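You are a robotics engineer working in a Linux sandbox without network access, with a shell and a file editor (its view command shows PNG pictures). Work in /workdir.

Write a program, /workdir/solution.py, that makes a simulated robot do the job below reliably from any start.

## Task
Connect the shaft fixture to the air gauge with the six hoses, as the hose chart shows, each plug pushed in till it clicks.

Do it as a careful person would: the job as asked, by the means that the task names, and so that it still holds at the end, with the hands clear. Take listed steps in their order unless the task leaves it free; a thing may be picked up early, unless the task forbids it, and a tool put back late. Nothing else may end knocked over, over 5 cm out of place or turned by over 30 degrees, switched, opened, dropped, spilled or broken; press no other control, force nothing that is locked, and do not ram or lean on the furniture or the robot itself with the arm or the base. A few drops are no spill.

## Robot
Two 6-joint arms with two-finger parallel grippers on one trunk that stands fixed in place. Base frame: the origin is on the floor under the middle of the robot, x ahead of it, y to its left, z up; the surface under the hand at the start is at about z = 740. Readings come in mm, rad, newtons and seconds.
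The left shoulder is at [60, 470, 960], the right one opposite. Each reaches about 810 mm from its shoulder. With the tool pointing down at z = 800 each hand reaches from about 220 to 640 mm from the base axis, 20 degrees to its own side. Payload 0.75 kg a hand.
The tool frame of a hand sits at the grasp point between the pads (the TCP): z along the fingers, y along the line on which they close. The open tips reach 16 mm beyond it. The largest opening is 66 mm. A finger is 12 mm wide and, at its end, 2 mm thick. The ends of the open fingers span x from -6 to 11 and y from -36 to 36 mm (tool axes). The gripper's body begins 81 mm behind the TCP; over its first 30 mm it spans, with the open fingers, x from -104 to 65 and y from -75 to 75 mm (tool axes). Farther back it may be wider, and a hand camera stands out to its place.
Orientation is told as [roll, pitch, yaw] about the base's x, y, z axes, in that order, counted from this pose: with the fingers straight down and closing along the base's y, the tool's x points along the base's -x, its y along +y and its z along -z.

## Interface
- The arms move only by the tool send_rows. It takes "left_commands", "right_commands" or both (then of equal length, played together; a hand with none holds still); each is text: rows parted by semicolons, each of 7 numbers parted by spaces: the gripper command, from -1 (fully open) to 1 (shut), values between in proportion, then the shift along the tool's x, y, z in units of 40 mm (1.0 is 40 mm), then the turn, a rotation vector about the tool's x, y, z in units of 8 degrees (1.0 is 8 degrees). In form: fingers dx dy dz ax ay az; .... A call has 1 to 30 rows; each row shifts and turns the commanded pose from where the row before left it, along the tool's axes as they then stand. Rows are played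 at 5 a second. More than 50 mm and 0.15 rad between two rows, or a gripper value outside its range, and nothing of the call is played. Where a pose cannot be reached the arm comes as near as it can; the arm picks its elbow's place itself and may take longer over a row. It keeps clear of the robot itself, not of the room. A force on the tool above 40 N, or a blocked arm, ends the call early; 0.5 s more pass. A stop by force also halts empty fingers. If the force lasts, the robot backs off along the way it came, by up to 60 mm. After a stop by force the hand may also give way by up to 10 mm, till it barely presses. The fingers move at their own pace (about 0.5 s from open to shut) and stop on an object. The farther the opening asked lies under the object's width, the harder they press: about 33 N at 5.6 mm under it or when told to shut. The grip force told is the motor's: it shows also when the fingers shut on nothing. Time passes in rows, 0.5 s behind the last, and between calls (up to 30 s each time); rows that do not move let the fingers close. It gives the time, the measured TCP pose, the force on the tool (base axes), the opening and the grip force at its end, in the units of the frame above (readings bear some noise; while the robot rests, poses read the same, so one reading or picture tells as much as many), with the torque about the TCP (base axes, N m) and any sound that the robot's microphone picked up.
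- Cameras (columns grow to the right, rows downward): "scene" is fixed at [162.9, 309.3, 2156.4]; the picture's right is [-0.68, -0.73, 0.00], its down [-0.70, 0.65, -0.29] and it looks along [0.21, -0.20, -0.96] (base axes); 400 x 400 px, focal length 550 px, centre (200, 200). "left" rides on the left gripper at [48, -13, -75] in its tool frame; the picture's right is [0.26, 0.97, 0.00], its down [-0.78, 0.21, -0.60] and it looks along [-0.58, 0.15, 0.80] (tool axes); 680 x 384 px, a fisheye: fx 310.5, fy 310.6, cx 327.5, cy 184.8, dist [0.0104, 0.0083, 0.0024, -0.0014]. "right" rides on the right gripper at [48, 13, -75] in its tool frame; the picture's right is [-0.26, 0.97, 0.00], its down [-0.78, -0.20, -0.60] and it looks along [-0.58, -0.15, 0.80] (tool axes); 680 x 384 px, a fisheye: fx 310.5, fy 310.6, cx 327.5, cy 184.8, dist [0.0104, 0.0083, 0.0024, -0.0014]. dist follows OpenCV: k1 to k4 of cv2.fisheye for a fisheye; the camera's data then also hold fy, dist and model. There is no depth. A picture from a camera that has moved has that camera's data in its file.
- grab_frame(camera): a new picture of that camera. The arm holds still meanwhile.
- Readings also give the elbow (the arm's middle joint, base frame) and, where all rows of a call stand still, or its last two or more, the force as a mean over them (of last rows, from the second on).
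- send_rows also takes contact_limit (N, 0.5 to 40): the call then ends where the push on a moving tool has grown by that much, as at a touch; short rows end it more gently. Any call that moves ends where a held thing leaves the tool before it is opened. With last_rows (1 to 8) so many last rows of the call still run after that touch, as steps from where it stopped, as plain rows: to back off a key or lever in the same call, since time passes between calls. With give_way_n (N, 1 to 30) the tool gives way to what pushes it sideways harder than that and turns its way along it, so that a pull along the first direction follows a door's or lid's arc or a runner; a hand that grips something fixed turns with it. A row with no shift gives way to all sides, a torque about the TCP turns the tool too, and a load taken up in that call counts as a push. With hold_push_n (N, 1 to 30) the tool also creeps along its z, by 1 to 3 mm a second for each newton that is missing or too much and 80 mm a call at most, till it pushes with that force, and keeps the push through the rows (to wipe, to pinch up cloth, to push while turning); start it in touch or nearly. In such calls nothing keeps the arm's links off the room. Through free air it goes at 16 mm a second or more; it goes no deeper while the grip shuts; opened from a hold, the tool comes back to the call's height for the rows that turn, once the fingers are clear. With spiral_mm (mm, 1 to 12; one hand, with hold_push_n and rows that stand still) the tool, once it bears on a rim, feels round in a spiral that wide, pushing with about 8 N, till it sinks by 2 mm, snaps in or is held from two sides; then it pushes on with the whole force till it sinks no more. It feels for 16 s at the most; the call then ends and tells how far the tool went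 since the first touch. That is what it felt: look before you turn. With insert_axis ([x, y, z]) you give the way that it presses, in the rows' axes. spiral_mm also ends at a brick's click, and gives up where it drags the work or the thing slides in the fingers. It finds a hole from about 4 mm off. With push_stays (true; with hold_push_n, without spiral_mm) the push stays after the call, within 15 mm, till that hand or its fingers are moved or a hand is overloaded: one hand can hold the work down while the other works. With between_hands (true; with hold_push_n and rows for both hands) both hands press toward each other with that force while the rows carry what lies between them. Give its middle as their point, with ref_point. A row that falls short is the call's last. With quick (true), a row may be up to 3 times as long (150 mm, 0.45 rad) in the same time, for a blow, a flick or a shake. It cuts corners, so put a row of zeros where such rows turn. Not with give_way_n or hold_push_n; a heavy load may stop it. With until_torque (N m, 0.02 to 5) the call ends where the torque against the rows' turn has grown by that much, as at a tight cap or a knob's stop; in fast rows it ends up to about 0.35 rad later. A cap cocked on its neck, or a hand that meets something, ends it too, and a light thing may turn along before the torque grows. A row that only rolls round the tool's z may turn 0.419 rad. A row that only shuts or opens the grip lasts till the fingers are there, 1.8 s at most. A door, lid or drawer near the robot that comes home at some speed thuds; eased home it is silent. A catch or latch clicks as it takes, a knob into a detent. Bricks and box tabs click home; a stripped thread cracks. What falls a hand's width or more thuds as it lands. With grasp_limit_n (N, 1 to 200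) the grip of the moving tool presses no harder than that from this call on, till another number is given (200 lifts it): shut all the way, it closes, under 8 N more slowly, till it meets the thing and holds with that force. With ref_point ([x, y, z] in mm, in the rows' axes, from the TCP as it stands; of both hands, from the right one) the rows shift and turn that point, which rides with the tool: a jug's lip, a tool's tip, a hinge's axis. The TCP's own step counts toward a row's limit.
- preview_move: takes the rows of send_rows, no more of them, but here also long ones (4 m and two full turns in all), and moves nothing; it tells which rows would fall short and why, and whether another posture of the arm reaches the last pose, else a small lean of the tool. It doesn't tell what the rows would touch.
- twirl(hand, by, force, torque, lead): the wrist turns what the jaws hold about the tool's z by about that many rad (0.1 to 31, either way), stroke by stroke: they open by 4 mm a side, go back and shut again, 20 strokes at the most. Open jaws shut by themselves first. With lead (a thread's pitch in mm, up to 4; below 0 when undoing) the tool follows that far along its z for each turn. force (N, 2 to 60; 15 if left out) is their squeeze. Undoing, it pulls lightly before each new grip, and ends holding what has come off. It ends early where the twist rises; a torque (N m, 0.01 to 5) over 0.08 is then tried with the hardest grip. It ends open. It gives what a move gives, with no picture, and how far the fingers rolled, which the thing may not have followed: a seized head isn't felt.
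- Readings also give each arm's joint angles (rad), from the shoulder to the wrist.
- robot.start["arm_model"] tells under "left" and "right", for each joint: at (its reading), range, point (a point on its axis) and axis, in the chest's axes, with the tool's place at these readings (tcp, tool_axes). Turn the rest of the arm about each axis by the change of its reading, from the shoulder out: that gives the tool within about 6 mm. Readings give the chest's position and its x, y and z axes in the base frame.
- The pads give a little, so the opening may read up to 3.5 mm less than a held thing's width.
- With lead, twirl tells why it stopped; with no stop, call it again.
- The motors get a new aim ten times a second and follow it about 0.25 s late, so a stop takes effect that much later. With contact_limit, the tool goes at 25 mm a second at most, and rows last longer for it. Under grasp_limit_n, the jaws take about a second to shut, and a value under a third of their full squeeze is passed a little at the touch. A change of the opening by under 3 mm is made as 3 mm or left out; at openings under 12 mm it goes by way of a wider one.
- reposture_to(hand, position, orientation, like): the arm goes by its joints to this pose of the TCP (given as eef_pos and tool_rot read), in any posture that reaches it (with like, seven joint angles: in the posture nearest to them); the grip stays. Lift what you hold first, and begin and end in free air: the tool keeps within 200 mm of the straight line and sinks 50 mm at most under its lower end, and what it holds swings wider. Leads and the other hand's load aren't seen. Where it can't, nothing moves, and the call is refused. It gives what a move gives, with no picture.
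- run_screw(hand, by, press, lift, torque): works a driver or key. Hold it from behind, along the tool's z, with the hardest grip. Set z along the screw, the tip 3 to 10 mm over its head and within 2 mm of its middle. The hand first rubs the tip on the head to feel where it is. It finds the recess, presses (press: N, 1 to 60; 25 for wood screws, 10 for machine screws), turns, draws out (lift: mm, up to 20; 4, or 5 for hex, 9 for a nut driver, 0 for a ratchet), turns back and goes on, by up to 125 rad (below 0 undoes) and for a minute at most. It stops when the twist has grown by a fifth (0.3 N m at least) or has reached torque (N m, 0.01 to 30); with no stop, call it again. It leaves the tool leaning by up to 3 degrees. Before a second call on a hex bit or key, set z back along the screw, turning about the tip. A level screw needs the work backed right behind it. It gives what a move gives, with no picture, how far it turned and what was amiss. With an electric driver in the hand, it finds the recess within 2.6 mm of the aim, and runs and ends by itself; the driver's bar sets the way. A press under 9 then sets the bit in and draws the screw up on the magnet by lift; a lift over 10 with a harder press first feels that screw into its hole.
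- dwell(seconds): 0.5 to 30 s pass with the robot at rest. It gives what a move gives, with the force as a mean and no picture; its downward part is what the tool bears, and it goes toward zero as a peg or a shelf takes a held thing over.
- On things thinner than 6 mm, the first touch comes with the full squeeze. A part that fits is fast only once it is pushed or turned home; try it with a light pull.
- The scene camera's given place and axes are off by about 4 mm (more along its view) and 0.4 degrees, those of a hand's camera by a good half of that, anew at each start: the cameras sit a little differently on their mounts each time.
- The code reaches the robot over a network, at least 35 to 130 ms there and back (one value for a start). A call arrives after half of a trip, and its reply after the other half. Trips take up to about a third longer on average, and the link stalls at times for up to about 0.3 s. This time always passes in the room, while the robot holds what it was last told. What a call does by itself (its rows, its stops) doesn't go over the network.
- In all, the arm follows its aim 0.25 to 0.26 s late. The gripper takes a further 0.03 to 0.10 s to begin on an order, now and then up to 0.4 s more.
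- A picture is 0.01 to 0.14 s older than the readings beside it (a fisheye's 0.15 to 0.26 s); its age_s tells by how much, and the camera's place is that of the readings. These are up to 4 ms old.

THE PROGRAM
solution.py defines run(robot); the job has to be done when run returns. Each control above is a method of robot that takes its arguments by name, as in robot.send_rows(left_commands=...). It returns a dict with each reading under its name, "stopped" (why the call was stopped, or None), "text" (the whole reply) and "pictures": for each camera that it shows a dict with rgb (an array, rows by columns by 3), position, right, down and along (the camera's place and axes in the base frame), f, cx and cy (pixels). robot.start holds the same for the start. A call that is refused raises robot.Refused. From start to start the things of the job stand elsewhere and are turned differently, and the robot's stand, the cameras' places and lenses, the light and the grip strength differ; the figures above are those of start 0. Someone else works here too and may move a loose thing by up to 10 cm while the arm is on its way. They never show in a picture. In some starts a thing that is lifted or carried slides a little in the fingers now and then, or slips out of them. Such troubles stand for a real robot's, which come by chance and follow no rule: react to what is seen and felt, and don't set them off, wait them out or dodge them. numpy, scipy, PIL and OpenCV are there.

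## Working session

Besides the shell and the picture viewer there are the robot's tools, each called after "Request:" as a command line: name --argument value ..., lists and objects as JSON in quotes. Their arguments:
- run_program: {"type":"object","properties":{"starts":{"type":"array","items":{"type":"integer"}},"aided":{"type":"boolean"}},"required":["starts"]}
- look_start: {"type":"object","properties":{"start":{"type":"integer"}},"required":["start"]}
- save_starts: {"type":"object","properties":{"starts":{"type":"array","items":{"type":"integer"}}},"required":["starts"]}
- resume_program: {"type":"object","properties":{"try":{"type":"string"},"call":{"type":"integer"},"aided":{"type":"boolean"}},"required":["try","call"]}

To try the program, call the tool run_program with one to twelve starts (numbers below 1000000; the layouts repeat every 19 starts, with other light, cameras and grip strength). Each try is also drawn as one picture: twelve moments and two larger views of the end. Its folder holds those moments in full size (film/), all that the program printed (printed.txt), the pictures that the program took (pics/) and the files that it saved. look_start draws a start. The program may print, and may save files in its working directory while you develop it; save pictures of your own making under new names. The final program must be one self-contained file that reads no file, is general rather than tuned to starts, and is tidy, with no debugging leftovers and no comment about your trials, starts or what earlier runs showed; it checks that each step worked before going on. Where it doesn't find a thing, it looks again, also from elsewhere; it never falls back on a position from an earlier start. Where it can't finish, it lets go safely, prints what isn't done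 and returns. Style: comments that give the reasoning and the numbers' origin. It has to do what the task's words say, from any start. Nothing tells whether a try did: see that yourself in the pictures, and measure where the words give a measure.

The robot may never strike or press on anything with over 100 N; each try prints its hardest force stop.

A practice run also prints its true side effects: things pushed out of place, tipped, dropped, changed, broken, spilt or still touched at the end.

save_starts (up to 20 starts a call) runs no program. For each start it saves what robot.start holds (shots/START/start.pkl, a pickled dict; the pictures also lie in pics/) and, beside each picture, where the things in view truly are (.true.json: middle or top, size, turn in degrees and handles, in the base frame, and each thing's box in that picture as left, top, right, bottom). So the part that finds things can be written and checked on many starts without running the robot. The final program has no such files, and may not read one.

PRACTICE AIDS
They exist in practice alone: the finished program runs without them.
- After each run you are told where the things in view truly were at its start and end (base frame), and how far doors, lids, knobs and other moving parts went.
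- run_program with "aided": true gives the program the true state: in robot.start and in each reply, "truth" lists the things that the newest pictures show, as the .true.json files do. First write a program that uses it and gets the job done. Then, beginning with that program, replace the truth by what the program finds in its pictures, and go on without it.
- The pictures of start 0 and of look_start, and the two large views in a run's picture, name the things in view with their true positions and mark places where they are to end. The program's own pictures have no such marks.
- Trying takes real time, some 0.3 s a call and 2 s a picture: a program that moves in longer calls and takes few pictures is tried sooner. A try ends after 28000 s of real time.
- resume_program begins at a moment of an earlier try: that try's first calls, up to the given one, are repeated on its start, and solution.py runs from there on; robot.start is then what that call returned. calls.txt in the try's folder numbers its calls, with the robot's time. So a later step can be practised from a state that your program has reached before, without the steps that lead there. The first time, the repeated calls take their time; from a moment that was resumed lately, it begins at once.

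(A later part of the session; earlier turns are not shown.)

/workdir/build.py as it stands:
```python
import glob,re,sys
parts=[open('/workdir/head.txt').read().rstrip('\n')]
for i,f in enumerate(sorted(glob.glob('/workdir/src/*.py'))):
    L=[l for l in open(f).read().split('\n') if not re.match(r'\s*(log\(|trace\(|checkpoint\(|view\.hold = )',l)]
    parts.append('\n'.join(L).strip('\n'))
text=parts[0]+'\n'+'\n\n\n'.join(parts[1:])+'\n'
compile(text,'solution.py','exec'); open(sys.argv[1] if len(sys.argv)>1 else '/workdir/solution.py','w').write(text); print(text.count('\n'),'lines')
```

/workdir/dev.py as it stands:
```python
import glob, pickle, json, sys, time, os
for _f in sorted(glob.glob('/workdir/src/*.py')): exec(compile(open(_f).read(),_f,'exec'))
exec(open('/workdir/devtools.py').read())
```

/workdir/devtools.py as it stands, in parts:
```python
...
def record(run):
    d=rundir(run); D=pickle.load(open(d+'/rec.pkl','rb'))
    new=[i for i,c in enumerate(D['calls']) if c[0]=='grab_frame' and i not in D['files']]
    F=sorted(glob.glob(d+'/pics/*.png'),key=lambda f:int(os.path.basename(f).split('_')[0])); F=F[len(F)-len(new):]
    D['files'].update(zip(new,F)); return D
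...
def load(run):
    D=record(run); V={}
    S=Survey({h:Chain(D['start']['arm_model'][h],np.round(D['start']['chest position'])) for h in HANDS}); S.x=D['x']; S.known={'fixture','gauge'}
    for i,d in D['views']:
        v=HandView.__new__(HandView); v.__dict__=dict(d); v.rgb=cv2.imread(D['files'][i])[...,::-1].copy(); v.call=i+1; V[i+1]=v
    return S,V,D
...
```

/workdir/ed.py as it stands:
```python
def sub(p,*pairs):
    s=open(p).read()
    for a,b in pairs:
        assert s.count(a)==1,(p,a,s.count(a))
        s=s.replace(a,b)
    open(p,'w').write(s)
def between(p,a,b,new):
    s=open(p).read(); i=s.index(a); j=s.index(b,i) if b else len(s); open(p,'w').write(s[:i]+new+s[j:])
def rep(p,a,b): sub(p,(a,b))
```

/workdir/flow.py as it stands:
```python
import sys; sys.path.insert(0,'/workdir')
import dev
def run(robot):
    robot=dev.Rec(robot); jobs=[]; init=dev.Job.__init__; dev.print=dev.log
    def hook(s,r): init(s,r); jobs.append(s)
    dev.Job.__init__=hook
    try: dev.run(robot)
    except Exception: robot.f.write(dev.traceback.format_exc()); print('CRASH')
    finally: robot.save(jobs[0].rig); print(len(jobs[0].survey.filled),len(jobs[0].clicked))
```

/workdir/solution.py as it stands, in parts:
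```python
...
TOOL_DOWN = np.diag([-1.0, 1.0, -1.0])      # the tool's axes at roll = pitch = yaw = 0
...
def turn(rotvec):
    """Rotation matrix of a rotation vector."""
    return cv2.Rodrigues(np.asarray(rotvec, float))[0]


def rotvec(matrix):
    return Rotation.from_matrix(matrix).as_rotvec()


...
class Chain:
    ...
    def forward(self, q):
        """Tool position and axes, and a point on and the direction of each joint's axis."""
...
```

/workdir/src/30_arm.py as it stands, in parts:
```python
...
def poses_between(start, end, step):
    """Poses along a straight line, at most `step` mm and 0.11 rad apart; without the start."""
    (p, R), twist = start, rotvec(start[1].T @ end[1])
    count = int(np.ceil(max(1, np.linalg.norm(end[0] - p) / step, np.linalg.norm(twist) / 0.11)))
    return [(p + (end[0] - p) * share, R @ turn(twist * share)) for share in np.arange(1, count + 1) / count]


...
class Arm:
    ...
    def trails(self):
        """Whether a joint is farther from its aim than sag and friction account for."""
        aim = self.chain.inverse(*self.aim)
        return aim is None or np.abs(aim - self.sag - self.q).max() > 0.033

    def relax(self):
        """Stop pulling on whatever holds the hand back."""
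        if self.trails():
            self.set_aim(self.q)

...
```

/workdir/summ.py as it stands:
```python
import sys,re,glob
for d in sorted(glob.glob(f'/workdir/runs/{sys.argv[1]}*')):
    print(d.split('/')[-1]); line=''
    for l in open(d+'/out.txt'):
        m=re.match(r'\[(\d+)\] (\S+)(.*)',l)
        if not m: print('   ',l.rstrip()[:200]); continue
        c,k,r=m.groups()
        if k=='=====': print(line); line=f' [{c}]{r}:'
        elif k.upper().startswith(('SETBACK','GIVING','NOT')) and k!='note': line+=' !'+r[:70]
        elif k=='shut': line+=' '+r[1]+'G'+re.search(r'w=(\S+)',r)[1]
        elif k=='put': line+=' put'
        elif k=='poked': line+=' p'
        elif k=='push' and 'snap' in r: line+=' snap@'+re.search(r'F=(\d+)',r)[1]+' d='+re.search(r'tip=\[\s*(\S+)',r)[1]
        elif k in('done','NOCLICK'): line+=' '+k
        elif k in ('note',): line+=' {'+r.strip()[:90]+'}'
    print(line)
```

```bash
cd /workdir && awk -F'[][]' '$2>=69 && $2<=107' runs/046_start105/out.txt | cut -c1-190; cat > t75.py <<'E'
from dev import *
D=record(sys.argv[1])
for i in range(int(sys.argv[2]),int(sys.argv[3])):
    n,k,r=D['calls'][i]
    if n=='grab_frame': continue
    h='right' if 'right_commands' in k or k.get('hand')=='right' else 'left'
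    print(i+1,n,h,len(k.get(h+'_commands','').split(';')),r[h+'_eef_pos'],np.degrees(r[h+'_tool_rot']).round(),r[h+'_joint angles'],r['stopped'],[x for x in r if not x.startswith(('left','right','chest')) and x not in ('clock','text','stopped','pictures')])
print(pickle.load(open('runs/035_start105/ck363.pkl','rb')).arms[1].chain.limits)
E
python t75.py 046_start105 69 92
```

```text
[69] depth r t=784 socket=2 depth=11.9 strength=0.67 F=[-7.7, -4.4, 0.2] w=65.6 
[69] note order ['bla', 'yel', 'gre'] 0.9
[69] ===== black
[71] scan [('bla', 353, -120, -83, 0.9)]
[73] scan [('bla', 354, -121, -80, 0.9)]
[75] scan [('bla', 354, -121, -80, 0.89), ('bla', 428, -96, 135, 0.64)]
[75] note E [428, -96] 135
[77] scan [('bla', 430, -94, -48, 0.71)]
[80] note RESYNC [252, -101, 246, -503, -273, 4943]
[82] scan [('bla', 352, -122, -81, 0.86), ('bla', 428, -96, -49, 0.73)]
[82] grasp [428.5 -96.4 747.1] -49 1 0.73
[86] above r t=820 err=[-1.6  0.5 -0.7] crowded=1 F=[-0.8, -1.0, 3.4] w=2.7 
[89] above r t=824 err=[ 0.6  1.3 -1.6] crowded=1 F=[1.8, 3.4, 1.1] w=2.7 
[92] above r t=828 err=[0.5 1.  1.4] crowded=1 F=[0.7, 2.7, 3.0] w=2.7 
[94] down r t=832 err=[-0.6  5.1  4.4] F=[-5.8, -5.6, 8.1] w=18.7 
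[96] pressed r t=836 err=[-0.1  5.3  4.4] F=[2.3, 4.7, 4.1] w=18.7 
[97] shut r t=837 err=[1.2 6.  6.7] F=[2.3, 2.4, 3.3] w=12.9 
[98] drag r t=839 err=[ 1.7 -3.4  0.2] F=[-4.7, -11.3, 1.4] w=12.6 
[100] hold r t=843 x=[ 3.2  0.1 -0.5] angles=[-0.1 -0.2 35.3] strength=0.68 F=[1.4, 1.4, 3.0] w=12.6 
[100] inspect r t=843 tip=[-21.3   5.2   3.3] F=[1.4, 1.4, 3.0] w=12.6 
[101] Setback: the plug sits badly in the fingers.
[103] put r t=850 err=[2.9 3.4 1.2] at=[ 328.5 -156.4  747. ] yaw=-40.1 F=[0.1, -0.5, 2.4] w=12.6 
[107] scan [('bla', 327, -164, -80, 0.88), ('bla', 355, -120, -66, 0.87)]
[107] ===== black
[107] note E [355, -120] -66
70 send_rows right 10 [292.6, -101.8, 927.3] [-1.  3.  3.] [0.991, 0.349, 0.0, 1.545, 0.035, 1.288, 0.932] None []
72 send_rows right 7 [370.7, -97.7, 934.4] [0. 2. 2.] [0.862, 0.499, 0.0, 1.276, 0.033, 1.391, 0.813] None []
74 send_rows right 7 [299.1, -83.5, 932.1] [0. 2. 3.] [1.002, 0.396, 0.0, 1.452, 0.035, 1.318, 0.941] None []
76 send_rows right 28 [440.6, -134.5, 837.3] [-11. -20. 141.] [0.574, 0.625, 0.0, 1.457, 0.457, 1.021, -2.096] None []
78 send_rows right 30 [424.1, -104.5, 835.8] [  -6.  -18. -142.] [0.74, 0.96, 0.0, 0.806, 0.124, 1.676, -3.053] None []
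79 send_rows right 4 [424.2, -104.5, 835.8] [  -6.  -18. -142.] [0.74, 0.96, 0.0, 0.806, 0.122, 1.676, -3.053] None []
80 send_rows right 2 [424.2, -104.5, 835.8] [  -6.  -18. -142.] [0.74, 0.96, 0.0, 0.806, 0.122, 1.676, -3.053] None []
81 reposture_to right 1 [408.3, -79.7, 820.1] [ -5. -23. -45.] [0.983, 0.869, 0.0, 1.059, -0.379, 1.391, 1.883] None []
83 send_rows right 2 [407.0, -80.0, 820.4] [ -5. -23. -45.] [0.984, 0.869, 0.0, 1.059, -0.382, 1.4, 1.89] None []
84 send_rows right 3 [415.2, -87.2, 800.8] [ -3. -23. -46.] [0.969, 0.88, 0.0, 1.108, -0.401, 1.318, 1.92] None []
85 send_rows right 4 [418.2, -88.5, 791.8] [ -3. -24. -46.] [0.963, 0.895, 0.0, 1.11, -0.408, 1.299, 1.927] None []
86 send_rows right 4 [416.9, -94.1, 778.7] [ -4. -24. -46.] [0.96, 0.915, 0.0, 1.122, -0.412, 1.288, 1.934] None []
87 send_rows right 3 [412.5, -91.3, 788.0] [ -5. -24. -46.] [0.969, 0.906, 0.0, 1.107, -0.403, 1.325, 1.927] None []
88 send_rows right 4 [417.5, -91.5, 787.2] [ -4. -24. -47.] [0.96, 0.908, 0.0, 1.105, -0.403, 1.309, 1.927] None []
89 send_rows right 4 [419.1, -93.3, 777.7] [ -4. -24. -46.] [0.958, 0.922, 0.0, 1.114, -0.412, 1.288, 1.93] None []
90 send_rows right 3 [412.0, -89.7, 787.5] [ -5. -24. -46.] [0.974, 0.911, 0.0, 1.1, -0.408, 1.328, 1.93] None []
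91 send_rows right 4 [415.8, -92.1, 784.1] [ -4. -24. -46.] [0.965, 0.911, 0.0, 1.112, -0.412, 1.307, 1.93] None []
92 send_rows right 4 [419.0, -93.6, 780.7] [ -4. -24. -46.] [0.958, 0.911, 0.0, 1.121, -0.412, 1.285, 1.93] None []
[[-3.05  3.05]
 [-1.82  1.22]
 [ 0.03  3.11]
 [-3.05  3.05]
 [-1.83  2.2 ]
 [-3.05  3.05]]
```

```bash
cd /workdir && python - <<'E'
from ed import *
between('src/30_arm.py','def poses_between(','def wrist_is_bent','''def poses_between(start, end, step):
    """Poses along a straight line, at most `step` mm and 0.11 rad apart; without the start. Turns
    are counted from pointing ahead: the shortest way round might lead past the wrist's limit."""
    a, b = (np.r_[p, rotvec(R @ TOOL_DOWN)] for p, R in (start, end))
    count = int(np.ceil(max(1, np.linalg.norm(b[:3] - a[:3]) / step, np.linalg.norm(b[3:] - a[3:]) / 0.11)))
    return [(x[:3], turn(x[3:]) @ TOOL_DOWN) for x in np.linspace(a, b, count + 1)[1:]]


def is_near(a, b, mm, degrees):
    return np.linalg.norm(a[0] - b[0]) < mm and np.linalg.norm(rotvec(a[1].T @ b[1])) < np.radians(degrees)


''')
between('src/50_handling.py','def is_near(','class Handling','')
between('src/30_arm.py','    def trails(self):','    def relax(self','''    def trails(self):
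        """Whether the tool is farther from its aim than sag and friction account for."""
        log("TRAIL", np.linalg.norm(self.chain.forward(self.q + self.sag)[0] - self.aim[0]).round(1), np.degrees(np.linalg.norm(rotvec(self.chain.forward(self.q + self.sag)[1].T @ self.aim[1]))).round(1), sys._getframe(1).f_code.co_name)
        return not is_near(self.chain.forward(self.q + self.sag), self.aim, 20, 4)

''')
E
cp flow.py solution.py
```

```text
(no output)
```

Request:
run_program --starts '[76,88,90,95,114,126,145,162,128,98,80,81]'

```text
start 76: the program ran to its end; ended at 1794 s after 1021 calls; force stops 1, the hardest at 40 N; side effects: none; picture: runs/047_start76/film.png
truly, at the start (base frame, mm): red air hose middle [270.0, 98.0, 743.0]; red hose plug middle [402.0, 96.0, 747.0], turned 176.0 degrees; red hose plug middle [389.0, 42.0, 747.0], turned 162.0 degrees; blue air hose middle [292.0, -97.0, 747.0]; blue hose plug middle [425.0, -127.0, 747.0], turned -23.0 degrees; blue hose plug middle [393.0, -174.0, 747.0], turned 98.0 degrees; yellow air hose middle [427.0, 235.0, 743.0]; yellow hose plug middle [551.0, 281.0, 747.0], turned -171.0 degrees; yellow hose plug middle [559.0, 225.0, 747.0], turned -172.0 degrees; green air hose middle [428.0, -361.0, 743.0]; green hose plug middle [557.0, -391.0, 747.0], turned 159.0 degrees; green hose plug middle [533.0, -442.0, 747.0], turned 145.0 degrees; black air hose middle [338.0, -85.0, 744.0]; black hose plug middle [446.0, -9.0, 747.0], turned 123.0 degrees; black hose plug middle [469.0, -61.0, 747.0], turned 134.0 degrees; white air hose middle [331.0, -269.0, 743.0]
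truly, at the end (base frame, mm): red air hose middle [430.0, -59.0, 774.0]; red hose plug middle [523.0, 112.0, 785.0], turned 151.0 degrees; red hose plug middle [522.0, -177.0, 784.0], turned 93.0 degrees; blue air hose middle [427.0, -56.0, 764.0]; blue hose plug middle [524.0, 78.0, 785.0], turned 94.0 degrees; blue hose plug middle [523.0, -144.0, 785.0], turned -136.0 degrees; yellow air hose middle [426.0, -89.0, 771.0]; yellow hose plug middle [524.0, 45.0, 785.0], turned 87.0 degrees; yellow hose plug middle [524.0, -245.0, 785.0], turned 89.0 degrees; green air hose middle [432.0, -111.0, 779.0]; green hose plug middle [523.0, -211.0, 785.0], turned -118.0 degrees; green hose plug middle [524.0, 11.0, 785.0], turned -91.0 degrees; black air hose middle [432.0, -145.0, 768.0]; black hose plug middle [523.0, -23.0, 784.0], turned 91.0 degrees; black hose plug middle [522.0, -313.0, 785.0], turned 88.0 degrees; white air hose middle [412.0, -169.0, 765.0]
12 12

start 88: the program ran to its end; ended at 1365 s after 739 calls; force stops 0; side effects: none; picture: runs/047_start88/film.png
truly, at the start (base frame, mm): red air hose middle [339.0, 138.0, 743.0]; red hose plug middle [466.0, 101.0, 747.0], turned 160.0 degrees; red hose plug middle [439.0, 52.0, 747.0], turned 147.0 degrees; blue air hose middle [285.0, -137.0, 747.0]; blue hose plug middle [424.0, -117.0, 747.0], turned 5.0 degrees; blue hose plug middle [401.0, -178.0, 748.0], turned 8.0 degrees; yellow air hose middle [404.0, 254.0, 743.0]; yellow hose plug middle [533.0, 285.0, 747.0], turned -178.0 degrees; yellow hose plug middle [534.0, 229.0, 747.0], turned -179.0 degrees; green air hose middle [447.0, -360.0, 743.0]; green hose plug middle [575.0, -396.0, 747.0], turned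 160.0 degrees; green hose plug middle [548.0, -445.0, 747.0], turned 147.0 degrees; black air hose middle [361.0, -127.0, 746.0]; black hose plug middle [478.0, -65.0, 747.0], turned -78.0 degrees; black hose plug middle [493.0, -120.0, 747.0], turned -89.0 degrees; white air hose middle [320.0, -168.0, 748.0]
truly, at the end (base frame, mm): red air hose middle [465.0, -58.0, 786.0]; red hose plug middle [523.0, 113.0, 785.0], turned -170.0 degrees; red hose plug middle [523.0, -177.0, 784.0], turned 93.0 degrees; blue air hose middle [455.0, -64.0, 774.0]; blue hose plug middle [523.0, 78.0, 785.0], turned 93.0 degrees; blue hose plug middle [524.0, -143.0, 785.0], turned -92.0 degrees; yellow air hose middle [420.0, -101.0, 764.0]; yellow hose plug middle [524.0, 44.0, 785.0], turned 94.0 degrees; yellow hose plug middle [523.0, -245.0, 785.0], turned 90.0 degrees; green air hose middle [422.0, -101.0, 772.0]; green hose plug middle [523.0, -211.0, 785.0], turned 90.0 degrees; green hose plug middle [524.0, 10.0, 785.0], turned -86.0 degrees; black air hose middle [469.0, -154.0, 778.0]; black hose plug middle [524.0, -23.0, 784.0], turned -100.0 degrees; black hose plug middle [524.0, -313.0, 785.0], turned -92.0 degrees; white air hose middle [443.0, -141.0, 773.0]
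12 12

start 90: the program ran to its end; ended at 1075 s after 577 calls; force stops 0; side effects: none; picture: runs/047_start90/film.png
truly, at the start (base frame, mm): red air hose middle [299.0, 1.0, 746.0]; red hose plug middle [401.0, 83.0, 747.0], turned -43.0 degrees; red hose plug middle [427.0, 37.0, 747.0], turned 29.0 degrees; blue air hose middle [282.0, -209.0, 743.0]; blue hose plug middle [403.0, -158.0, 747.0], turned -164.0 degrees; blue hose plug middle [416.0, -213.0, 747.0], turned 176.0 degrees; yellow air hose middle [337.0, 188.0, 743.0]; yellow hose plug middle [469.0, 197.0, 747.0], turned 173.0 degrees; yellow hose plug middle [461.0, 142.0, 747.0], turned 172.0 degrees; green air hose middle [278.0, -446.0, 743.0]; green hose plug middle [389.0, -373.0, 747.0], turned -151.0 degrees; green hose plug middle [409.0, -426.0, 747.0], turned -165.0 degrees; black air hose middle [301.0, -9.0, 744.0]; black hose plug middle [436.0, -17.0, 747.0], turned 159.0 degrees; black hose plug middle [415.0, -72.0, 747.0], turned -3.0 degrees; white air hose middle [357.0, -295.0, 743.0]
truly, at the end (base frame, mm): red air hose middle [422.0, -32.0, 765.0]; red hose plug middle [524.0, 113.0, 785.0], turned 92.0 degrees; red hose plug middle [524.0, -177.0, 785.0], turned -91.0 degrees; blue air hose middle [407.0, -33.0, 762.0]; blue hose plug middle [523.0, 78.0, 785.0], turned -91.0 degrees; blue hose plug middle [523.0, -143.0, 785.0], turned -125.0 degrees; yellow air hose middle [418.0, -101.0, 768.0]; yellow hose plug middle [523.0, 44.0, 785.0], turned 91.0 degrees; yellow hose plug middle [523.0, -245.0, 785.0], turned 97.0 degrees; green air hose middle [418.0, -102.0, 782.0]; green hose plug middle [524.0, -211.0, 785.0], turned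 90.0 degrees; green hose plug middle [524.0, 10.0, 785.0], turned 86.0 degrees; black air hose middle [420.0, -165.0, 765.0]; black hose plug middle [524.0, -24.0, 785.0], turned -97.0 degrees; black hose plug middle [524.0, -313.0, 785.0], turned -113.0 degrees; white air hose middle [408.0, -174.0, 762.0]
12 12

start 95: the program ran to its end; ended at 1170 s after 658 calls; force stops 0; side effects: none; picture: runs/047_start95/film.png
truly, at the start (base frame, mm): red air hose middle [270.0, 98.0, 743.0]; red hose plug middle [402.0, 97.0, 747.0], turned 176.0 degrees; red hose plug middle [389.0, 42.0, 747.0], turned 162.0 degrees; blue air hose middle [292.0, -97.0, 747.0]; blue hose plug middle [425.0, -127.0, 747.0], turned -23.0 degrees; blue hose plug middle [393.0, -174.0, 747.0], turned 98.0 degrees; yellow air hose middle [427.0, 235.0, 743.0]; yellow hose plug middle [551.0, 281.0, 747.0], turned -171.0 degrees; yellow hose plug middle [559.0, 225.0, 747.0], turned -172.0 degrees; green air hose middle [428.0, -361.0, 743.0]; green hose plug middle [557.0, -391.0, 747.0], turned 159.0 degrees; green hose plug middle [533.0, -442.0, 747.0], turned 145.0 degrees; black air hose middle [338.0, -85.0, 744.0]; black hose plug middle [446.0, -9.0, 747.0], turned 123.0 degrees; black hose plug middle [469.0, -61.0, 747.0], turned 134.0 degrees; white air hose middle [331.0, -268.0, 743.0]
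truly, at the end (base frame, mm): red air hose middle [438.0, -60.0, 779.0]; red hose plug middle [524.0, 113.0, 785.0], turned 109.0 degrees; red hose plug middle [523.0, -177.0, 784.0], turned -93.0 degrees; blue air hose middle [439.0, -73.0, 775.0]; blue hose plug middle [524.0, 79.0, 785.0], turned 100.0 degrees; blue hose plug middle [523.0, -143.0, 784.0], turned -122.0 degrees; yellow air hose middle [418.0, -101.0, 772.0]; yellow hose plug middle [523.0, 45.0, 785.0], turned -89.0 degrees; yellow hose plug middle [524.0, -245.0, 785.0], turned 90.0 degrees; green air hose middle [417.0, -108.0, 783.0]; green hose plug middle [523.0, -211.0, 785.0], turned 90.0 degrees; green hose plug middle [524.0, 11.0, 785.0], turned -88.0 degrees; black air hose middle [431.0, -151.0, 773.0]; black hose plug middle [523.0, -24.0, 785.0], turned 93.0 degrees; black hose plug middle [523.0, -312.0, 785.0], turned -1.0 degrees; white air hose middle [433.0, -195.0, 765.0]
12 12

start 114: the program ran to its end; ended at 1486 s after 843 calls; force stops 0; side effects: none; picture: runs/047_start114/film.png
truly, at the start (base frame, mm): red air hose middle [270.0, 98.0, 743.0]; red hose plug middle [402.0, 96.0, 747.0], turned 176.0 degrees; red hose plug middle [389.0, 42.0, 747.0], turned 162.0 degrees; blue air hose middle [292.0, -97.0, 747.0]; blue hose plug middle [425.0, -127.0, 747.0], turned -23.0 degrees; blue hose plug middle [393.0, -174.0, 747.0], turned 98.0 degrees; yellow air hose middle [427.0, 235.0, 743.0]; yellow hose plug middle [551.0, 281.0, 747.0], turned -171.0 degrees; yellow hose plug middle [559.0, 225.0, 747.0], turned -172.0 degrees; green air hose middle [428.0, -361.0, 743.0]; green hose plug middle [557.0, -391.0, 747.0], turned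 159.0 degrees; green hose plug middle [533.0, -442.0, 747.0], turned 145.0 degrees; black air hose middle [338.0, -85.0, 744.0]; black hose plug middle [446.0, -9.0, 747.0], turned 123.0 degrees; black hose plug middle [469.0, -61.0, 747.0], turned 134.0 degrees; white air hose middle [331.0, -269.0, 743.0]
truly, at the end (base frame, mm): red air hose middle [431.0, -62.0, 771.0]; red hose plug middle [523.0, 112.0, 785.0], turned 108.0 degrees; red hose plug middle [524.0, -178.0, 785.0], turned 153.0 degrees; blue air hose middle [410.0, -35.0, 762.0]; blue hose plug middle [523.0, 78.0, 785.0], turned 117.0 degrees; blue hose plug middle [524.0, -143.0, 785.0], turned -153.0 degrees; yellow air hose middle [418.0, -100.0, 773.0]; yellow hose plug middle [524.0, 45.0, 785.0], turned -88.0 degrees; yellow hose plug middle [523.0, -245.0, 785.0], turned -91.0 degrees; green air hose middle [421.0, -103.0, 782.0]; green hose plug middle [524.0, -211.0, 785.0], turned 90.0 degrees; green hose plug middle [524.0, 11.0, 785.0], turned -85.0 degrees; black air hose middle [429.0, -150.0, 766.0]; black hose plug middle [524.0, -23.0, 785.0], turned -91.0 degrees; black hose plug middle [524.0, -313.0, 785.0], turned 91.0 degrees; white air hose middle [408.0, -167.0, 761.0]
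12 12

start 126: the program ran to its end; ended at 1490 s after 816 calls; force stops 0; side effects: none; picture: runs/047_start126/film.png
truly, at the start (base frame, mm): red air hose middle [339.0, 138.0, 743.0]; red hose plug middle [466.0, 101.0, 747.0], turned 160.0 degrees; red hose plug middle [439.0, 52.0, 747.0], turned 147.0 degrees; blue air hose middle [285.0, -137.0, 747.0]; blue hose plug middle [424.0, -117.0, 747.0], turned 5.0 degrees; blue hose plug middle [401.0, -178.0, 748.0], turned 8.0 degrees; yellow air hose middle [404.0, 255.0, 743.0]; yellow hose plug middle [533.0, 286.0, 747.0], turned -178.0 degrees; yellow hose plug middle [534.0, 230.0, 747.0], turned -179.0 degrees; green air hose middle [448.0, -360.0, 743.0]; green hose plug middle [575.0, -396.0, 747.0], turned 160.0 degrees; green hose plug middle [549.0, -445.0, 747.0], turned 147.0 degrees; black air hose middle [361.0, -127.0, 746.0]; black hose plug middle [478.0, -65.0, 747.0], turned -78.0 degrees; black hose plug middle [493.0, -120.0, 747.0], turned -89.0 degrees; white air hose middle [320.0, -167.0, 748.0]
truly, at the end (base frame, mm): red air hose middle [440.0, -52.0, 762.0]; red hose plug middle [524.0, 113.0, 785.0], turned 126.0 degrees; red hose plug middle [524.0, -177.0, 784.0], turned 94.0 degrees; blue air hose middle [428.0, -58.0, 764.0]; blue hose plug middle [524.0, 78.0, 785.0], turned -90.0 degrees; blue hose plug middle [524.0, -143.0, 785.0], turned -91.0 degrees; yellow air hose middle [419.0, -103.0, 765.0]; yellow hose plug middle [523.0, 44.0, 785.0], turned 98.0 degrees; yellow hose plug middle [524.0, -245.0, 785.0], turned 89.0 degrees; green air hose middle [420.0, -102.0, 777.0]; green hose plug middle [523.0, -211.0, 785.0],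 turned 90.0 degrees; green hose plug middle [524.0, 11.0, 785.0], turned -90.0 degrees; black air hose middle [453.0, -145.0, 764.0]; black hose plug middle [523.0, -23.0, 784.0], turned -98.0 degrees; black hose plug middle [523.0, -313.0, 785.0], turned -91.0 degrees; white air hose middle [445.0, -136.0, 774.0]
12 12

start 145: the program ran to its end; ended at 1479 s after 803 calls; force stops 0; side effects: none; picture: runs/047_start145/film.png
truly, at the start (base frame, mm): red air hose middle [339.0, 138.0, 743.0]; red hose plug middle [466.0, 101.0, 747.0], turned 160.0 degrees; red hose plug middle [439.0, 52.0, 747.0], turned 147.0 degrees; blue air hose middle [285.0, -137.0, 747.0]; blue hose plug middle [424.0, -117.0, 747.0], turned 5.0 degrees; blue hose plug middle [401.0, -178.0, 748.0], turned 8.0 degrees; yellow air hose middle [404.0, 254.0, 743.0]; yellow hose plug middle [533.0, 285.0, 747.0], turned -178.0 degrees; yellow hose plug middle [534.0, 229.0, 747.0], turned -179.0 degrees; green air hose middle [447.0, -360.0, 743.0]; green hose plug middle [575.0, -396.0, 747.0], turned 160.0 degrees; green hose plug middle [548.0, -445.0, 747.0], turned 147.0 degrees; black air hose middle [361.0, -127.0, 746.0]; black hose plug middle [478.0, -65.0, 747.0], turned -78.0 degrees; black hose plug middle [493.0, -120.0, 747.0], turned -89.0 degrees; white air hose middle [320.0, -168.0, 748.0]
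truly, at the end (base frame, mm): red air hose middle [434.0, -38.0, 766.0]; red hose plug middle [523.0, 113.0, 785.0], turned -103.0 degrees; red hose plug middle [523.0, -177.0, 785.0], turned 91.0 degrees; blue air hose middle [413.0, -19.0, 765.0]; blue hose plug middle [524.0, 79.0, 785.0], turned -91.0 degrees; blue hose plug middle [523.0, -143.0, 785.0], turned -92.0 degrees; yellow air hose middle [418.0, -100.0, 767.0]; yellow hose plug middle [523.0, 44.0, 785.0], turned 143.0 degrees; yellow hose plug middle [523.0, -245.0, 785.0], turned -91.0 degrees; green air hose middle [421.0, -103.0, 775.0]; green hose plug middle [523.0, -211.0, 785.0], turned 91.0 degrees; green hose plug middle [523.0, 10.0, 786.0], turned -83.0 degrees; black air hose middle [449.0, -141.0, 767.0]; black hose plug middle [524.0, -23.0, 784.0], turned -98.0 degrees; black hose plug middle [524.0, -313.0, 785.0], turned 91.0 degrees; white air hose middle [408.0, -163.0, 763.0]
12 12

start 162: the program ran to its end; ended at 1666 s after 874 calls; force stops 0; side effects: none; picture: runs/047_start162/film.png
truly, at the start (base frame, mm): red air hose middle [299.0, 34.0, 746.0]; red hose plug middle [417.0, 103.0, 747.0], turned 18.0 degrees; red hose plug middle [426.0, 46.0, 747.0], turned 23.0 degrees; blue air hose middle [276.0, -209.0, 746.0]; blue hose plug middle [375.0, -120.0, 747.0], turned 29.0 degrees; blue hose plug middle [405.0, -176.0, 747.0], turned 26.0 degrees; yellow air hose middle [362.0, 208.0, 743.0]; yellow hose plug middle [484.0, 258.0, 747.0], turned -169.0 degrees; yellow hose plug middle [494.0, 203.0, 747.0], turned -170.0 degrees; green air hose middle [387.0, -482.0, 743.0]; green hose plug middle [485.0, -393.0, 747.0], turned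 -141.0 degrees; green hose plug middle [513.0, -441.0, 747.0], turned -156.0 degrees; black air hose middle [332.0, 44.0, 745.0]; black hose plug middle [451.0, -12.0, 747.0], turned 139.0 degrees; black hose plug middle [418.0, -56.0, 747.0], turned 69.0 degrees; white air hose middle [335.0, -213.0, 744.0]
truly, at the end (base frame, mm): red air hose middle [476.0, -59.0, 789.0]; red hose plug middle [524.0, 112.0, 785.0], turned 92.0 degrees; red hose plug middle [524.0, -177.0, 785.0], turned 90.0 degrees; blue air hose middle [461.0, -42.0, 771.0]; blue hose plug middle [524.0, 79.0, 784.0], turned -93.0 degrees; blue hose plug middle [523.0, -143.0, 785.0], turned 111.0 degrees; yellow air hose middle [419.0, -100.0, 766.0]; yellow hose plug middle [524.0, 44.0, 785.0], turned 91.0 degrees; yellow hose plug middle [523.0, -245.0, 785.0], turned -100.0 degrees; green air hose middle [424.0, -100.0, 771.0]; green hose plug middle [524.0, -211.0, 785.0], turned -98.0 degrees; green hose plug middle [523.0, 10.0, 786.0], turned 85.0 degrees; black air hose middle [471.0, -157.0, 787.0]; black hose plug middle [524.0, -23.0, 784.0], turned 95.0 degrees; black hose plug middle [524.0, -313.0, 785.0], turned 90.0 degrees; white air hose middle [465.0, -124.0, 763.0]
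12 12

start 128: the program ran to its end; ended at 1117 s after 593 calls; force stops 0; side effects: none; picture: runs/047_start128/film.png
truly, at the start (base frame, mm): red air hose middle [299.0, 1.0, 746.0]; red hose plug middle [401.0, 83.0, 747.0], turned -43.0 degrees; red hose plug middle [427.0, 37.0, 747.0], turned 29.0 degrees; blue air hose middle [282.0, -209.0, 743.0]; blue hose plug middle [403.0, -158.0, 747.0], turned -164.0 degrees; blue hose plug middle [416.0, -213.0, 747.0], turned 176.0 degrees; yellow air hose middle [337.0, 188.0, 743.0]; yellow hose plug middle [469.0, 197.0, 747.0], turned 173.0 degrees; yellow hose plug middle [461.0, 142.0, 747.0], turned 172.0 degrees; green air hose middle [278.0, -446.0, 743.0]; green hose plug middle [389.0, -373.0, 747.0], turned -151.0 degrees; green hose plug middle [409.0, -426.0, 747.0], turned -165.0 degrees; black air hose middle [301.0, -9.0, 744.0]; black hose plug middle [436.0, -17.0, 747.0], turned 159.0 degrees; black hose plug middle [415.0, -72.0, 747.0], turned -3.0 degrees; white air hose middle [357.0, -295.0, 743.0]
truly, at the end (base frame, mm): red air hose middle [422.0, -35.0, 764.0]; red hose plug middle [524.0, 112.0, 785.0], turned 104.0 degrees; red hose plug middle [524.0, -177.0, 785.0], turned -91.0 degrees; blue air hose middle [408.0, -33.0, 762.0]; blue hose plug middle [524.0, 78.0, 785.0], turned -91.0 degrees; blue hose plug middle [524.0, -143.0, 785.0], turned -123.0 degrees; yellow air hose middle [419.0, -98.0, 767.0]; yellow hose plug middle [524.0, 44.0, 785.0], turned 96.0 degrees; yellow hose plug middle [523.0, -245.0, 785.0], turned -97.0 degrees; green air hose middle [413.0, -106.0, 778.0]; green hose plug middle [524.0, -211.0, 785.0],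 turned 90.0 degrees; green hose plug middle [524.0, 11.0, 784.0], turned 96.0 degrees; black air hose middle [420.0, -164.0, 765.0]; black hose plug middle [524.0, -24.0, 785.0], turned -93.0 degrees; black hose plug middle [524.0, -313.0, 785.0], turned -102.0 degrees; white air hose middle [408.0, -174.0, 761.0]
12 12

start 98: the program ran to its end; ended at 1186 s after 653 calls; force stops 0; side effects: none; picture: runs/047_start98/film.png
truly, at the start (base frame, mm): red air hose middle [309.0, 53.0, 743.0]; red hose plug middle [436.0, 86.0, 747.0], turned -169.0 degrees; red hose plug middle [439.0, 30.0, 747.0], turned 178.0 degrees; blue air hose middle [317.0, -95.0, 746.0]; blue hose plug middle [435.0, -146.0, 747.0], turned -98.0 degrees; blue hose plug middle [411.0, -194.0, 747.0], turned -139.0 degrees; yellow air hose middle [320.0, 311.0, 743.0]; yellow hose plug middle [443.0, 264.0, 747.0], turned 148.0 degrees; yellow hose plug middle [413.0, 217.0, 747.0], turned 146.0 degrees; green air hose middle [352.0, -399.0, 743.0]; green hose plug middle [481.0, -370.0, 747.0], turned -171.0 degrees; green hose plug middle [481.0, -426.0, 747.0], turned 174.0 degrees; black air hose middle [329.0, -53.0, 744.0]; black hose plug middle [453.0, -7.0, 747.0], turned 110.0 degrees; black hose plug middle [461.0, -62.0, 747.0], turned 102.0 degrees; white air hose middle [288.0, -267.0, 743.0]
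truly, at the end (base frame, mm): red air hose middle [434.0, -63.0, 770.0]; red hose plug middle [522.0, 112.0, 785.0], turned 117.0 degrees; red hose plug middle [524.0, -178.0, 785.0], turned 93.0 degrees; blue air hose middle [407.0, -32.0, 763.0]; blue hose plug middle [524.0, 78.0, 785.0], turned 98.0 degrees; blue hose plug middle [523.0, -143.0, 785.0], turned 178.0 degrees; yellow air hose middle [418.0, -100.0, 774.0]; yellow hose plug middle [524.0, 44.0, 785.0], turned 95.0 degrees; yellow hose plug middle [523.0, -245.0, 785.0], turned -90.0 degrees; green air hose middle [423.0, -101.0, 777.0]; green hose plug middle [524.0, -211.0, 785.0], turned -84.0 degrees; green hose plug middle [523.0, 11.0, 785.0], turned 85.0 degrees; black air hose middle [428.0, -153.0, 766.0]; black hose plug middle [523.0, -23.0, 784.0], turned 92.0 degrees; black hose plug middle [524.0, -313.0, 785.0], turned -98.0 degrees; white air hose middle [408.0, -169.0, 764.0]
12 12

start 80: the program ran to its end; ended at 1192 s after 624 calls; force stops 0; side effects: none; picture: runs/047_start80/film.png
truly, at the start (base frame, mm): red air hose middle [362.0, 144.0, 745.0]; red hose plug middle [482.0, 94.0, 747.0], turned -111.0 degrees; red hose plug middle [453.0, 46.0, 747.0], turned -152.0 degrees; blue air hose middle [280.0, -197.0, 744.0]; blue hose plug middle [390.0, -125.0, 747.0], turned -120.0 degrees; blue hose plug middle [411.0, -175.0, 747.0], turned 19.0 degrees; yellow air hose middle [310.0, 248.0, 745.0]; yellow hose plug middle [445.0, 235.0, 747.0], turned 89.0 degrees; yellow hose plug middle [422.0, 187.0, 747.0], turned 112.0 degrees; green air hose middle [403.0, -530.0, 743.0]; green hose plug middle [496.0, -436.0, 747.0], turned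 -138.0 degrees; green hose plug middle [526.0, -483.0, 747.0], turned -153.0 degrees; black air hose middle [335.0, -68.0, 743.0]; black hose plug middle [460.0, -65.0, 747.0], turned -173.0 degrees; black hose plug middle [459.0, -121.0, 747.0], turned 110.0 degrees; white air hose middle [315.0, -238.0, 744.0]
truly, at the end (base frame, mm): red air hose middle [432.0, -58.0, 765.0]; red hose plug middle [524.0, 112.0, 785.0], turned 179.0 degrees; red hose plug middle [524.0, -178.0, 785.0], turned 93.0 degrees; blue air hose middle [421.0, -41.0, 765.0]; blue hose plug middle [523.0, 78.0, 785.0], turned -153.0 degrees; blue hose plug middle [523.0, -143.0, 785.0], turned -146.0 degrees; yellow air hose middle [419.0, -93.0, 770.0]; yellow hose plug middle [524.0, 45.0, 785.0], turned 95.0 degrees; yellow hose plug middle [524.0, -245.0, 785.0], turned -165.0 degrees; green air hose middle [424.0, -101.0, 773.0]; green hose plug middle [524.0, -211.0, 785.0], turned 101.0 degrees; green hose plug middle [523.0, 10.0, 785.0], turned -88.0 degrees; black air hose middle [429.0, -147.0, 766.0]; black hose plug middle [523.0, -24.0, 784.0], turned -97.0 degrees; black hose plug middle [523.0, -313.0, 785.0], turned 57.0 degrees; white air hose middle [410.0, -158.0, 765.0]
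12 12

start 81: the program ran to its end; ended at 1365 s after 736 calls; force stops 0; side effects: none; picture: runs/047_start81/film.png
truly, at the start (base frame, mm): red air hose middle [405.0, 187.0, 744.0]; red hose plug middle [531.0, 228.0, 747.0], turned 131.0 degrees; red hose plug middle [536.0, 173.0, 747.0], turned 166.0 degrees; blue air hose middle [282.0, -189.0, 745.0]; blue hose plug middle [392.0, -115.0, 747.0], turned 27.0 degrees; blue hose plug middle [407.0, -154.0, 747.0], turned 26.0 degrees; yellow air hose middle [294.0, 136.0, 743.0]; yellow hose plug middle [414.0, 190.0, 747.0], turned -147.0 degrees; yellow hose plug middle [426.0, 136.0, 747.0], turned -166.0 degrees; green air hose middle [304.0, -437.0, 743.0]; green hose plug middle [426.0, -386.0, 747.0], turned -161.0 degrees; green hose plug middle [436.0, -441.0, 747.0], turned -176.0 degrees; black air hose middle [359.0, 31.0, 743.0]; black hose plug middle [487.0, 65.0, 747.0], turned -169.0 degrees; black hose plug middle [489.0, 9.0, 747.0], turned 176.0 degrees; white air hose middle [350.0, -191.0, 744.0]
truly, at the end (base frame, mm): red air hose middle [420.0, -31.0, 766.0]; red hose plug middle [523.0, 112.0, 785.0], turned 146.0 degrees; red hose plug middle [524.0, -177.0, 785.0], turned -150.0 degrees; blue air hose middle [408.0, -32.0, 760.0]; blue hose plug middle [524.0, 78.0, 785.0], turned 120.0 degrees; blue hose plug middle [524.0, -143.0, 785.0], turned -100.0 degrees; yellow air hose middle [418.0, -101.0, 769.0]; yellow hose plug middle [524.0, 44.0, 785.0], turned 93.0 degrees; yellow hose plug middle [523.0, -245.0, 785.0], turned 81.0 degrees; green air hose middle [425.0, -99.0, 776.0]; green hose plug middle [523.0, -211.0, 785.0],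 turned -91.0 degrees; green hose plug middle [524.0, 11.0, 785.0], turned -88.0 degrees; black air hose middle [419.0, -166.0, 767.0]; black hose plug middle [524.0, -24.0, 785.0], turned -97.0 degrees; black hose plug middle [523.0, -313.0, 785.0], turned -107.0 degrees; white air hose middle [407.0, -171.0, 761.0]
12 12
```

```bash
cd /workdir && python build.py; python summ.py 047 | grep -E "^0|!|RESYNC|tug|NOCLICK|Trace|Error" | cut -c1-300
```

```text
2303 lines
047_start114
 [161] white: {5 [453, -302] -2} rG14.6 p NOCLICK snap@20 d=11.2 done
 [283] red: {2 [382, 4] -50} rG10.6 ! the fingers did not close on the red plug.
 [303] red: {2 [388, 3] -54} rG3.8 ! the fingers did not close on the red plug.
 [319] red: {2 [381, -11] -52} {tug [365, 9] -52} lG6.2 {RESYNC [78, 1, 20, 20, -2, -5]}
 [343] red: {2 [374, 8] -66} rG9.8 ! the fingers did not close on the red plug.
 [362] red: {2 [377, 9] -79} rG0.0 ! the fingers did not close on the red plug.
 [392] red: {2 [377, 8] -75} {tug [370, 32] -75} lG3.5
 [473] black: {E [446, -27] 2} rG14.6 ! the plug in the hand does not look black. put
 [494] black: {E [476, 10] 15} rG14.6 ! the plug in the hand does not look black. put
 [513] black: {E [457, -31] -14} {tug [432, -25] -14} rG3.5 {RESYNC [36, -1, 7, 11, 1, 3]} {RESYNC [64, 5, 5, 22, 9, -5]}
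 [566] black: {6 [470, -68] -156} ! the black plug is not where it was.
 [573] black: {6 [480, -64] 10} ! the black plug is not where it was.
 [579] black: {6 [480, -63] 14} {tug [450, -71] 11} rG3.8
047_start126
 [198] black: {6 [495, -121] 23} rG14.6 ! the plug sits badly in the fingers. put
 [222] black: {6 [516, -66] 44} rG12.7 p ! the plug sits badly in the fingers. put
 [254] black: {6 [521, -16] 37} {tug [442, -42] 25} rG0.3 ! the fingers did not close on the black hose.
 [277] black: {6 [521, -16] 37} {tug [475, -22] 7} rG0.0 ! the fingers did not close on the black hose.
 [350] black: {6 [511, -46] 13} {tug [486, -51] -11} rG0.0 ! the fingers did not close on the black hose.
 [371] black: {6 [516, -106] -36} {tug [495, -91] -42} rG3.1
 [389] black: {6 [510, -61] -18} {tug [485, -53] -24} rG4.0
 [441] blue: {B [463, -122] -10} rG14.6 {RESYNC [56, 1, -9, 17, -5, 11]} {RESYNC [60, 6, 3, 23, -18, 5]} put
047_start128
 [338] red: {2 [440, -33] 69} rG14.5 ! the plug sits badly in the fingers. put
047_start145
 [123] red: {2 [416, -41] -53} rG14.4 ! stopped in row 5 (right hand): the held thing left the tool; the comm
 [203] black: {6 [494, -121] 22} rG14.4 ! the plug sits badly in the fingers. put
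 [224] black: {6 [526, -32] 77} {tug [479, -77] 20} rG3.3
 [316] blue: {B [452, -158] -21} rG14.4 {RESYNC [74, -7, 8, 27, -36, 11]} {RESYNC [81, 16, -12, 28, -19, 7]} put
 [341] blue: {B [445, 7] 42} ! the blue plug has moved out of reach.
 [347] blue: {B [445, 5] 41} ! the blue plug has moved out of reach.
 [354] blue: {B [444, 5] 42} {tug [421, -21] 45} rG5.9 {RESYNC [37, -3, 13, 13, -3, -7]} {RESYNC [94, 7, 18, 28, 9, -8]}
 [379] blue: {B [434, -12] 34} ! the blue plug has moved out of reach.
 [389] blue: {B [434, -13] 34} ! the blue plug has moved out of reach.
 [400] blue: {B [435, -12] 35} {tug [375, -49] 20} rG7.4 {RESYNC [83, 5, -15, 23, -13, -4]}
 [463] blue: {1 [456, -179] -36} rG14.4 ! the plug sits badly in the fingers. put
047_start162
 [85] blue: {B [474, 24] 44} ! the blue plug has moved out of reach.
 [91] blue: {B [471, 27] 44} ! the blue plug has moved out of reach.
 [98] blue: {B [470, 25] 45} {tug [452, 6] 54} lG9.2
 [200] white: {5 [382, -195] -69} rG14.6 p p NOCLICK NOCLICK snap@20 d=11.2 done
 [280] white: {F [460, -217] -113} ! the white plug is not where it was.
 [285] white: {F [458, -214] -110} rG14.6 p ! the plug sits badly in the fingers. put
 [319] white: {F [342, -233] -86} {tug [341, -207] -110} rG3.4
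 [511] red: {A [385, 57] 69} lG14.3 p NOCLICK snap@20 d=11.3 done
 [584] red: {2 [392, 70] 68} rG12.6 p ! at socket 2: stopped in row 7 (right hand): the arm was blocked; the  NOCLICK done done {order ['yel', 'gre'] 0.0}
047_start76
 [271] red: {2 [376, 13] -16} rG3.6 ! the fingers did not close on the red plug.
 [288] red: {2 [401, 15] -58} rG11.6 ! stopped in row 10 (right hand): the force on the tool passed its limi
 [313] red: {2 [407, 16] -60} {tug [394, 38] -60} lG3.2
 [407] black: {6 [493, -66] 9} ! the black plug has moved out of reach.
 [418] black: {6 [493, -66] 6} ! the black plug is not where it was.
 [437] black: {6 [489, -67] 20} {tug [450, -73] 2} rG4.0 {RESYNC [39, 5, 18, 25, 7, -9]}
 [472] black: {6 [455, -156] -46} rG14.6 ! the plug sits badly in the fingers. put
 [595] yellow: {4 [442, -37] 148} ! the yellow plug is not where it was.
 [620] yellow: {4 [444, -37] -32} rG14.4 {RESYNC [48, 2, -7, 19, 13, -4]} ! the plug sits badly in the fingers. put
 [651] yellow: {4 [505, -72] 13} {tug [476, -80] 37} rG0.0 ! the fingers did not close on the yellow hose.
 [672] yellow: {4 [497, -44] 27} {tug [460, -81] 84} rG0.0 ! the fingers did not close on the yellow hose.
 [687] yellow: {4 [499, -43] 21} {tug [475, -52] 21} rG0.0 ! the fingers did not close on the yellow hose.
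 [704] yellow: {4 [518, -436] 151} {tug [545, -401] -179} rG14.6 ! the fingers did not close on the yellow hose.
 [721] yellow: {4 [509, -51] 22} {tug [471, -66] 28} rG0.0 ! the fingers did not close on the yellow hose.
 [746] yellow: {4 [510, -57] 28} {tug [483, -72] 31} rG3.4 {RESYNC [14, 6, 34, -2, 24, 16]}
 [778] yellow: {4 [495, -115] 17} {tug [471, -122] 20} rG2.6 {RESYNC [41, 3, 25, 15, 0, -2]}
 [799] yellow: {4 [493, -86] 13} ! the yellow plug has moved out of reach.
 [804] yellow: {4 [493, -86] 15} ! the yellow plug has moved out of reach.
 [810] yellow: {4 [493, -86] 15} {tug [455, -99] 42} rG0.0 ! the fingers did not close on the yellow hose. {order ['gre'] 0}
 [923] yellow: {4 [494, -85] -8} {tug [469, -81] -14} rG4.8 {RESYNC [37, 4, 41, 31, 24, 10]}
 [942] yellow: {4 [483, -90] -9} {tug [457, -86] -9} rG5.0 {RESYNC [33, 1, 45, 27, 23, 2]}
047_start80
 [176] blue: {B [395, 83] 51} lG14.6 p NOCLICK snap@32 d=11.5 done
 [413] black: {E [463, -64] -3} rG14.6 p NOCLICK snap@27 d=10.3 done
 [541] green: {D [530, -480] -41} rG14.6 p NOCLICK snap@27 d=10.8 done
047_start81
 [123] blue: {1 [416, -177] -30} rG14.7 ! the plug sits badly in the fingers. put
 [150] blue: {1 [425, -164] -48} rG14.3 ! the plug sits badly in the fingers. put
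 [171] blue: {1 [348, -211] -77} {tug [343, -186] -77} rG4.2
 [187] blue: {1 [358, 122] -160} ! the blue plug is not where it was.
 [199] blue: {1 [275, -144] -91} rG14.3 ! the plug sits badly in the fingers. put
 [236] blue: {1 [265, -202] -100} {tug [269, -177] -103} rG3.1
 [447] black: {6 [488, 7] -10} rG14.3 ! the plug sits badly in the fingers. put
047_start88
 [184] black: {6 [494, -122] 21} rG14.6 ! the plug sits badly in the fingers. put
 [205] black: {6 [518, -36] 77} {tug [511, -61] 56} rG4.2
 [233] black: {6 [488, -90] 49} rG12.6 p p NOCLICK snap@30 d=18.4 done {order ['whi', 'blu', 'yel', 'gre'] 0.2}
 [365] blue: {B [473, -154] -34} rG14.6 {RESYNC [113, 16, -19, 51, -12, 4]} {RESYNC [124, 9, 16, 52, -23, 2]} put
 [390] blue: {B [463, -13] 53} rG14.6 {RESYNC [26, 10, -2, 13, 2, 4]} put
 [456] blue: {1 [416, -156] -89} rG12.9 p ! at socket 1: stopped in row 7 (right hand): the arm was blocked; the  NOCLICK snap@27 d=18.3 done {order ['yel', 'gre'] 0.0}
 [539] yellow: {C [532, 284] 41} lG14.6 p ! at socket C: stopped in row 7 (left hand): the arm was blocked; the c NOCLICK snap@24 d=14.9 done
047_start90
047_start95
 [199] red: {2 [371, 7] -56} rG3.9 ! the fingers did not close on the red plug.
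 [222] red: {2 [378, 10] -64} rG11.7 {RESYNC [-78, 12, 40, -26, 23, -4]} {RESYNC [-78, 21, 24, -26, 39, -2]} put
 [514] yellow: {4 [379, -21] -55} rG14.6 {RESYNC [-48, 13, 3, -13, 9, -5]} ! the yellow plug is held back by a hose. put
047_start98
 [344] black: {6 [495, -66] 10} ! the black plug is not where it was.
 [357] black: {6 [495, -67] 5} ! the black plug is not where it was.
 [378] black: {6 [495, -67] 7} {tug [445, -72] 7} rG4.2 {RESYNC [37, -3, 10, 10, -2, 9]} {RESYNC [65, 4, 17, 20, 6, 5]}
 [464] yellow: {C [449, 261] 31} lG14.6 ! stopped in row 11 (left hand): the held thing left the tool; the comm
```

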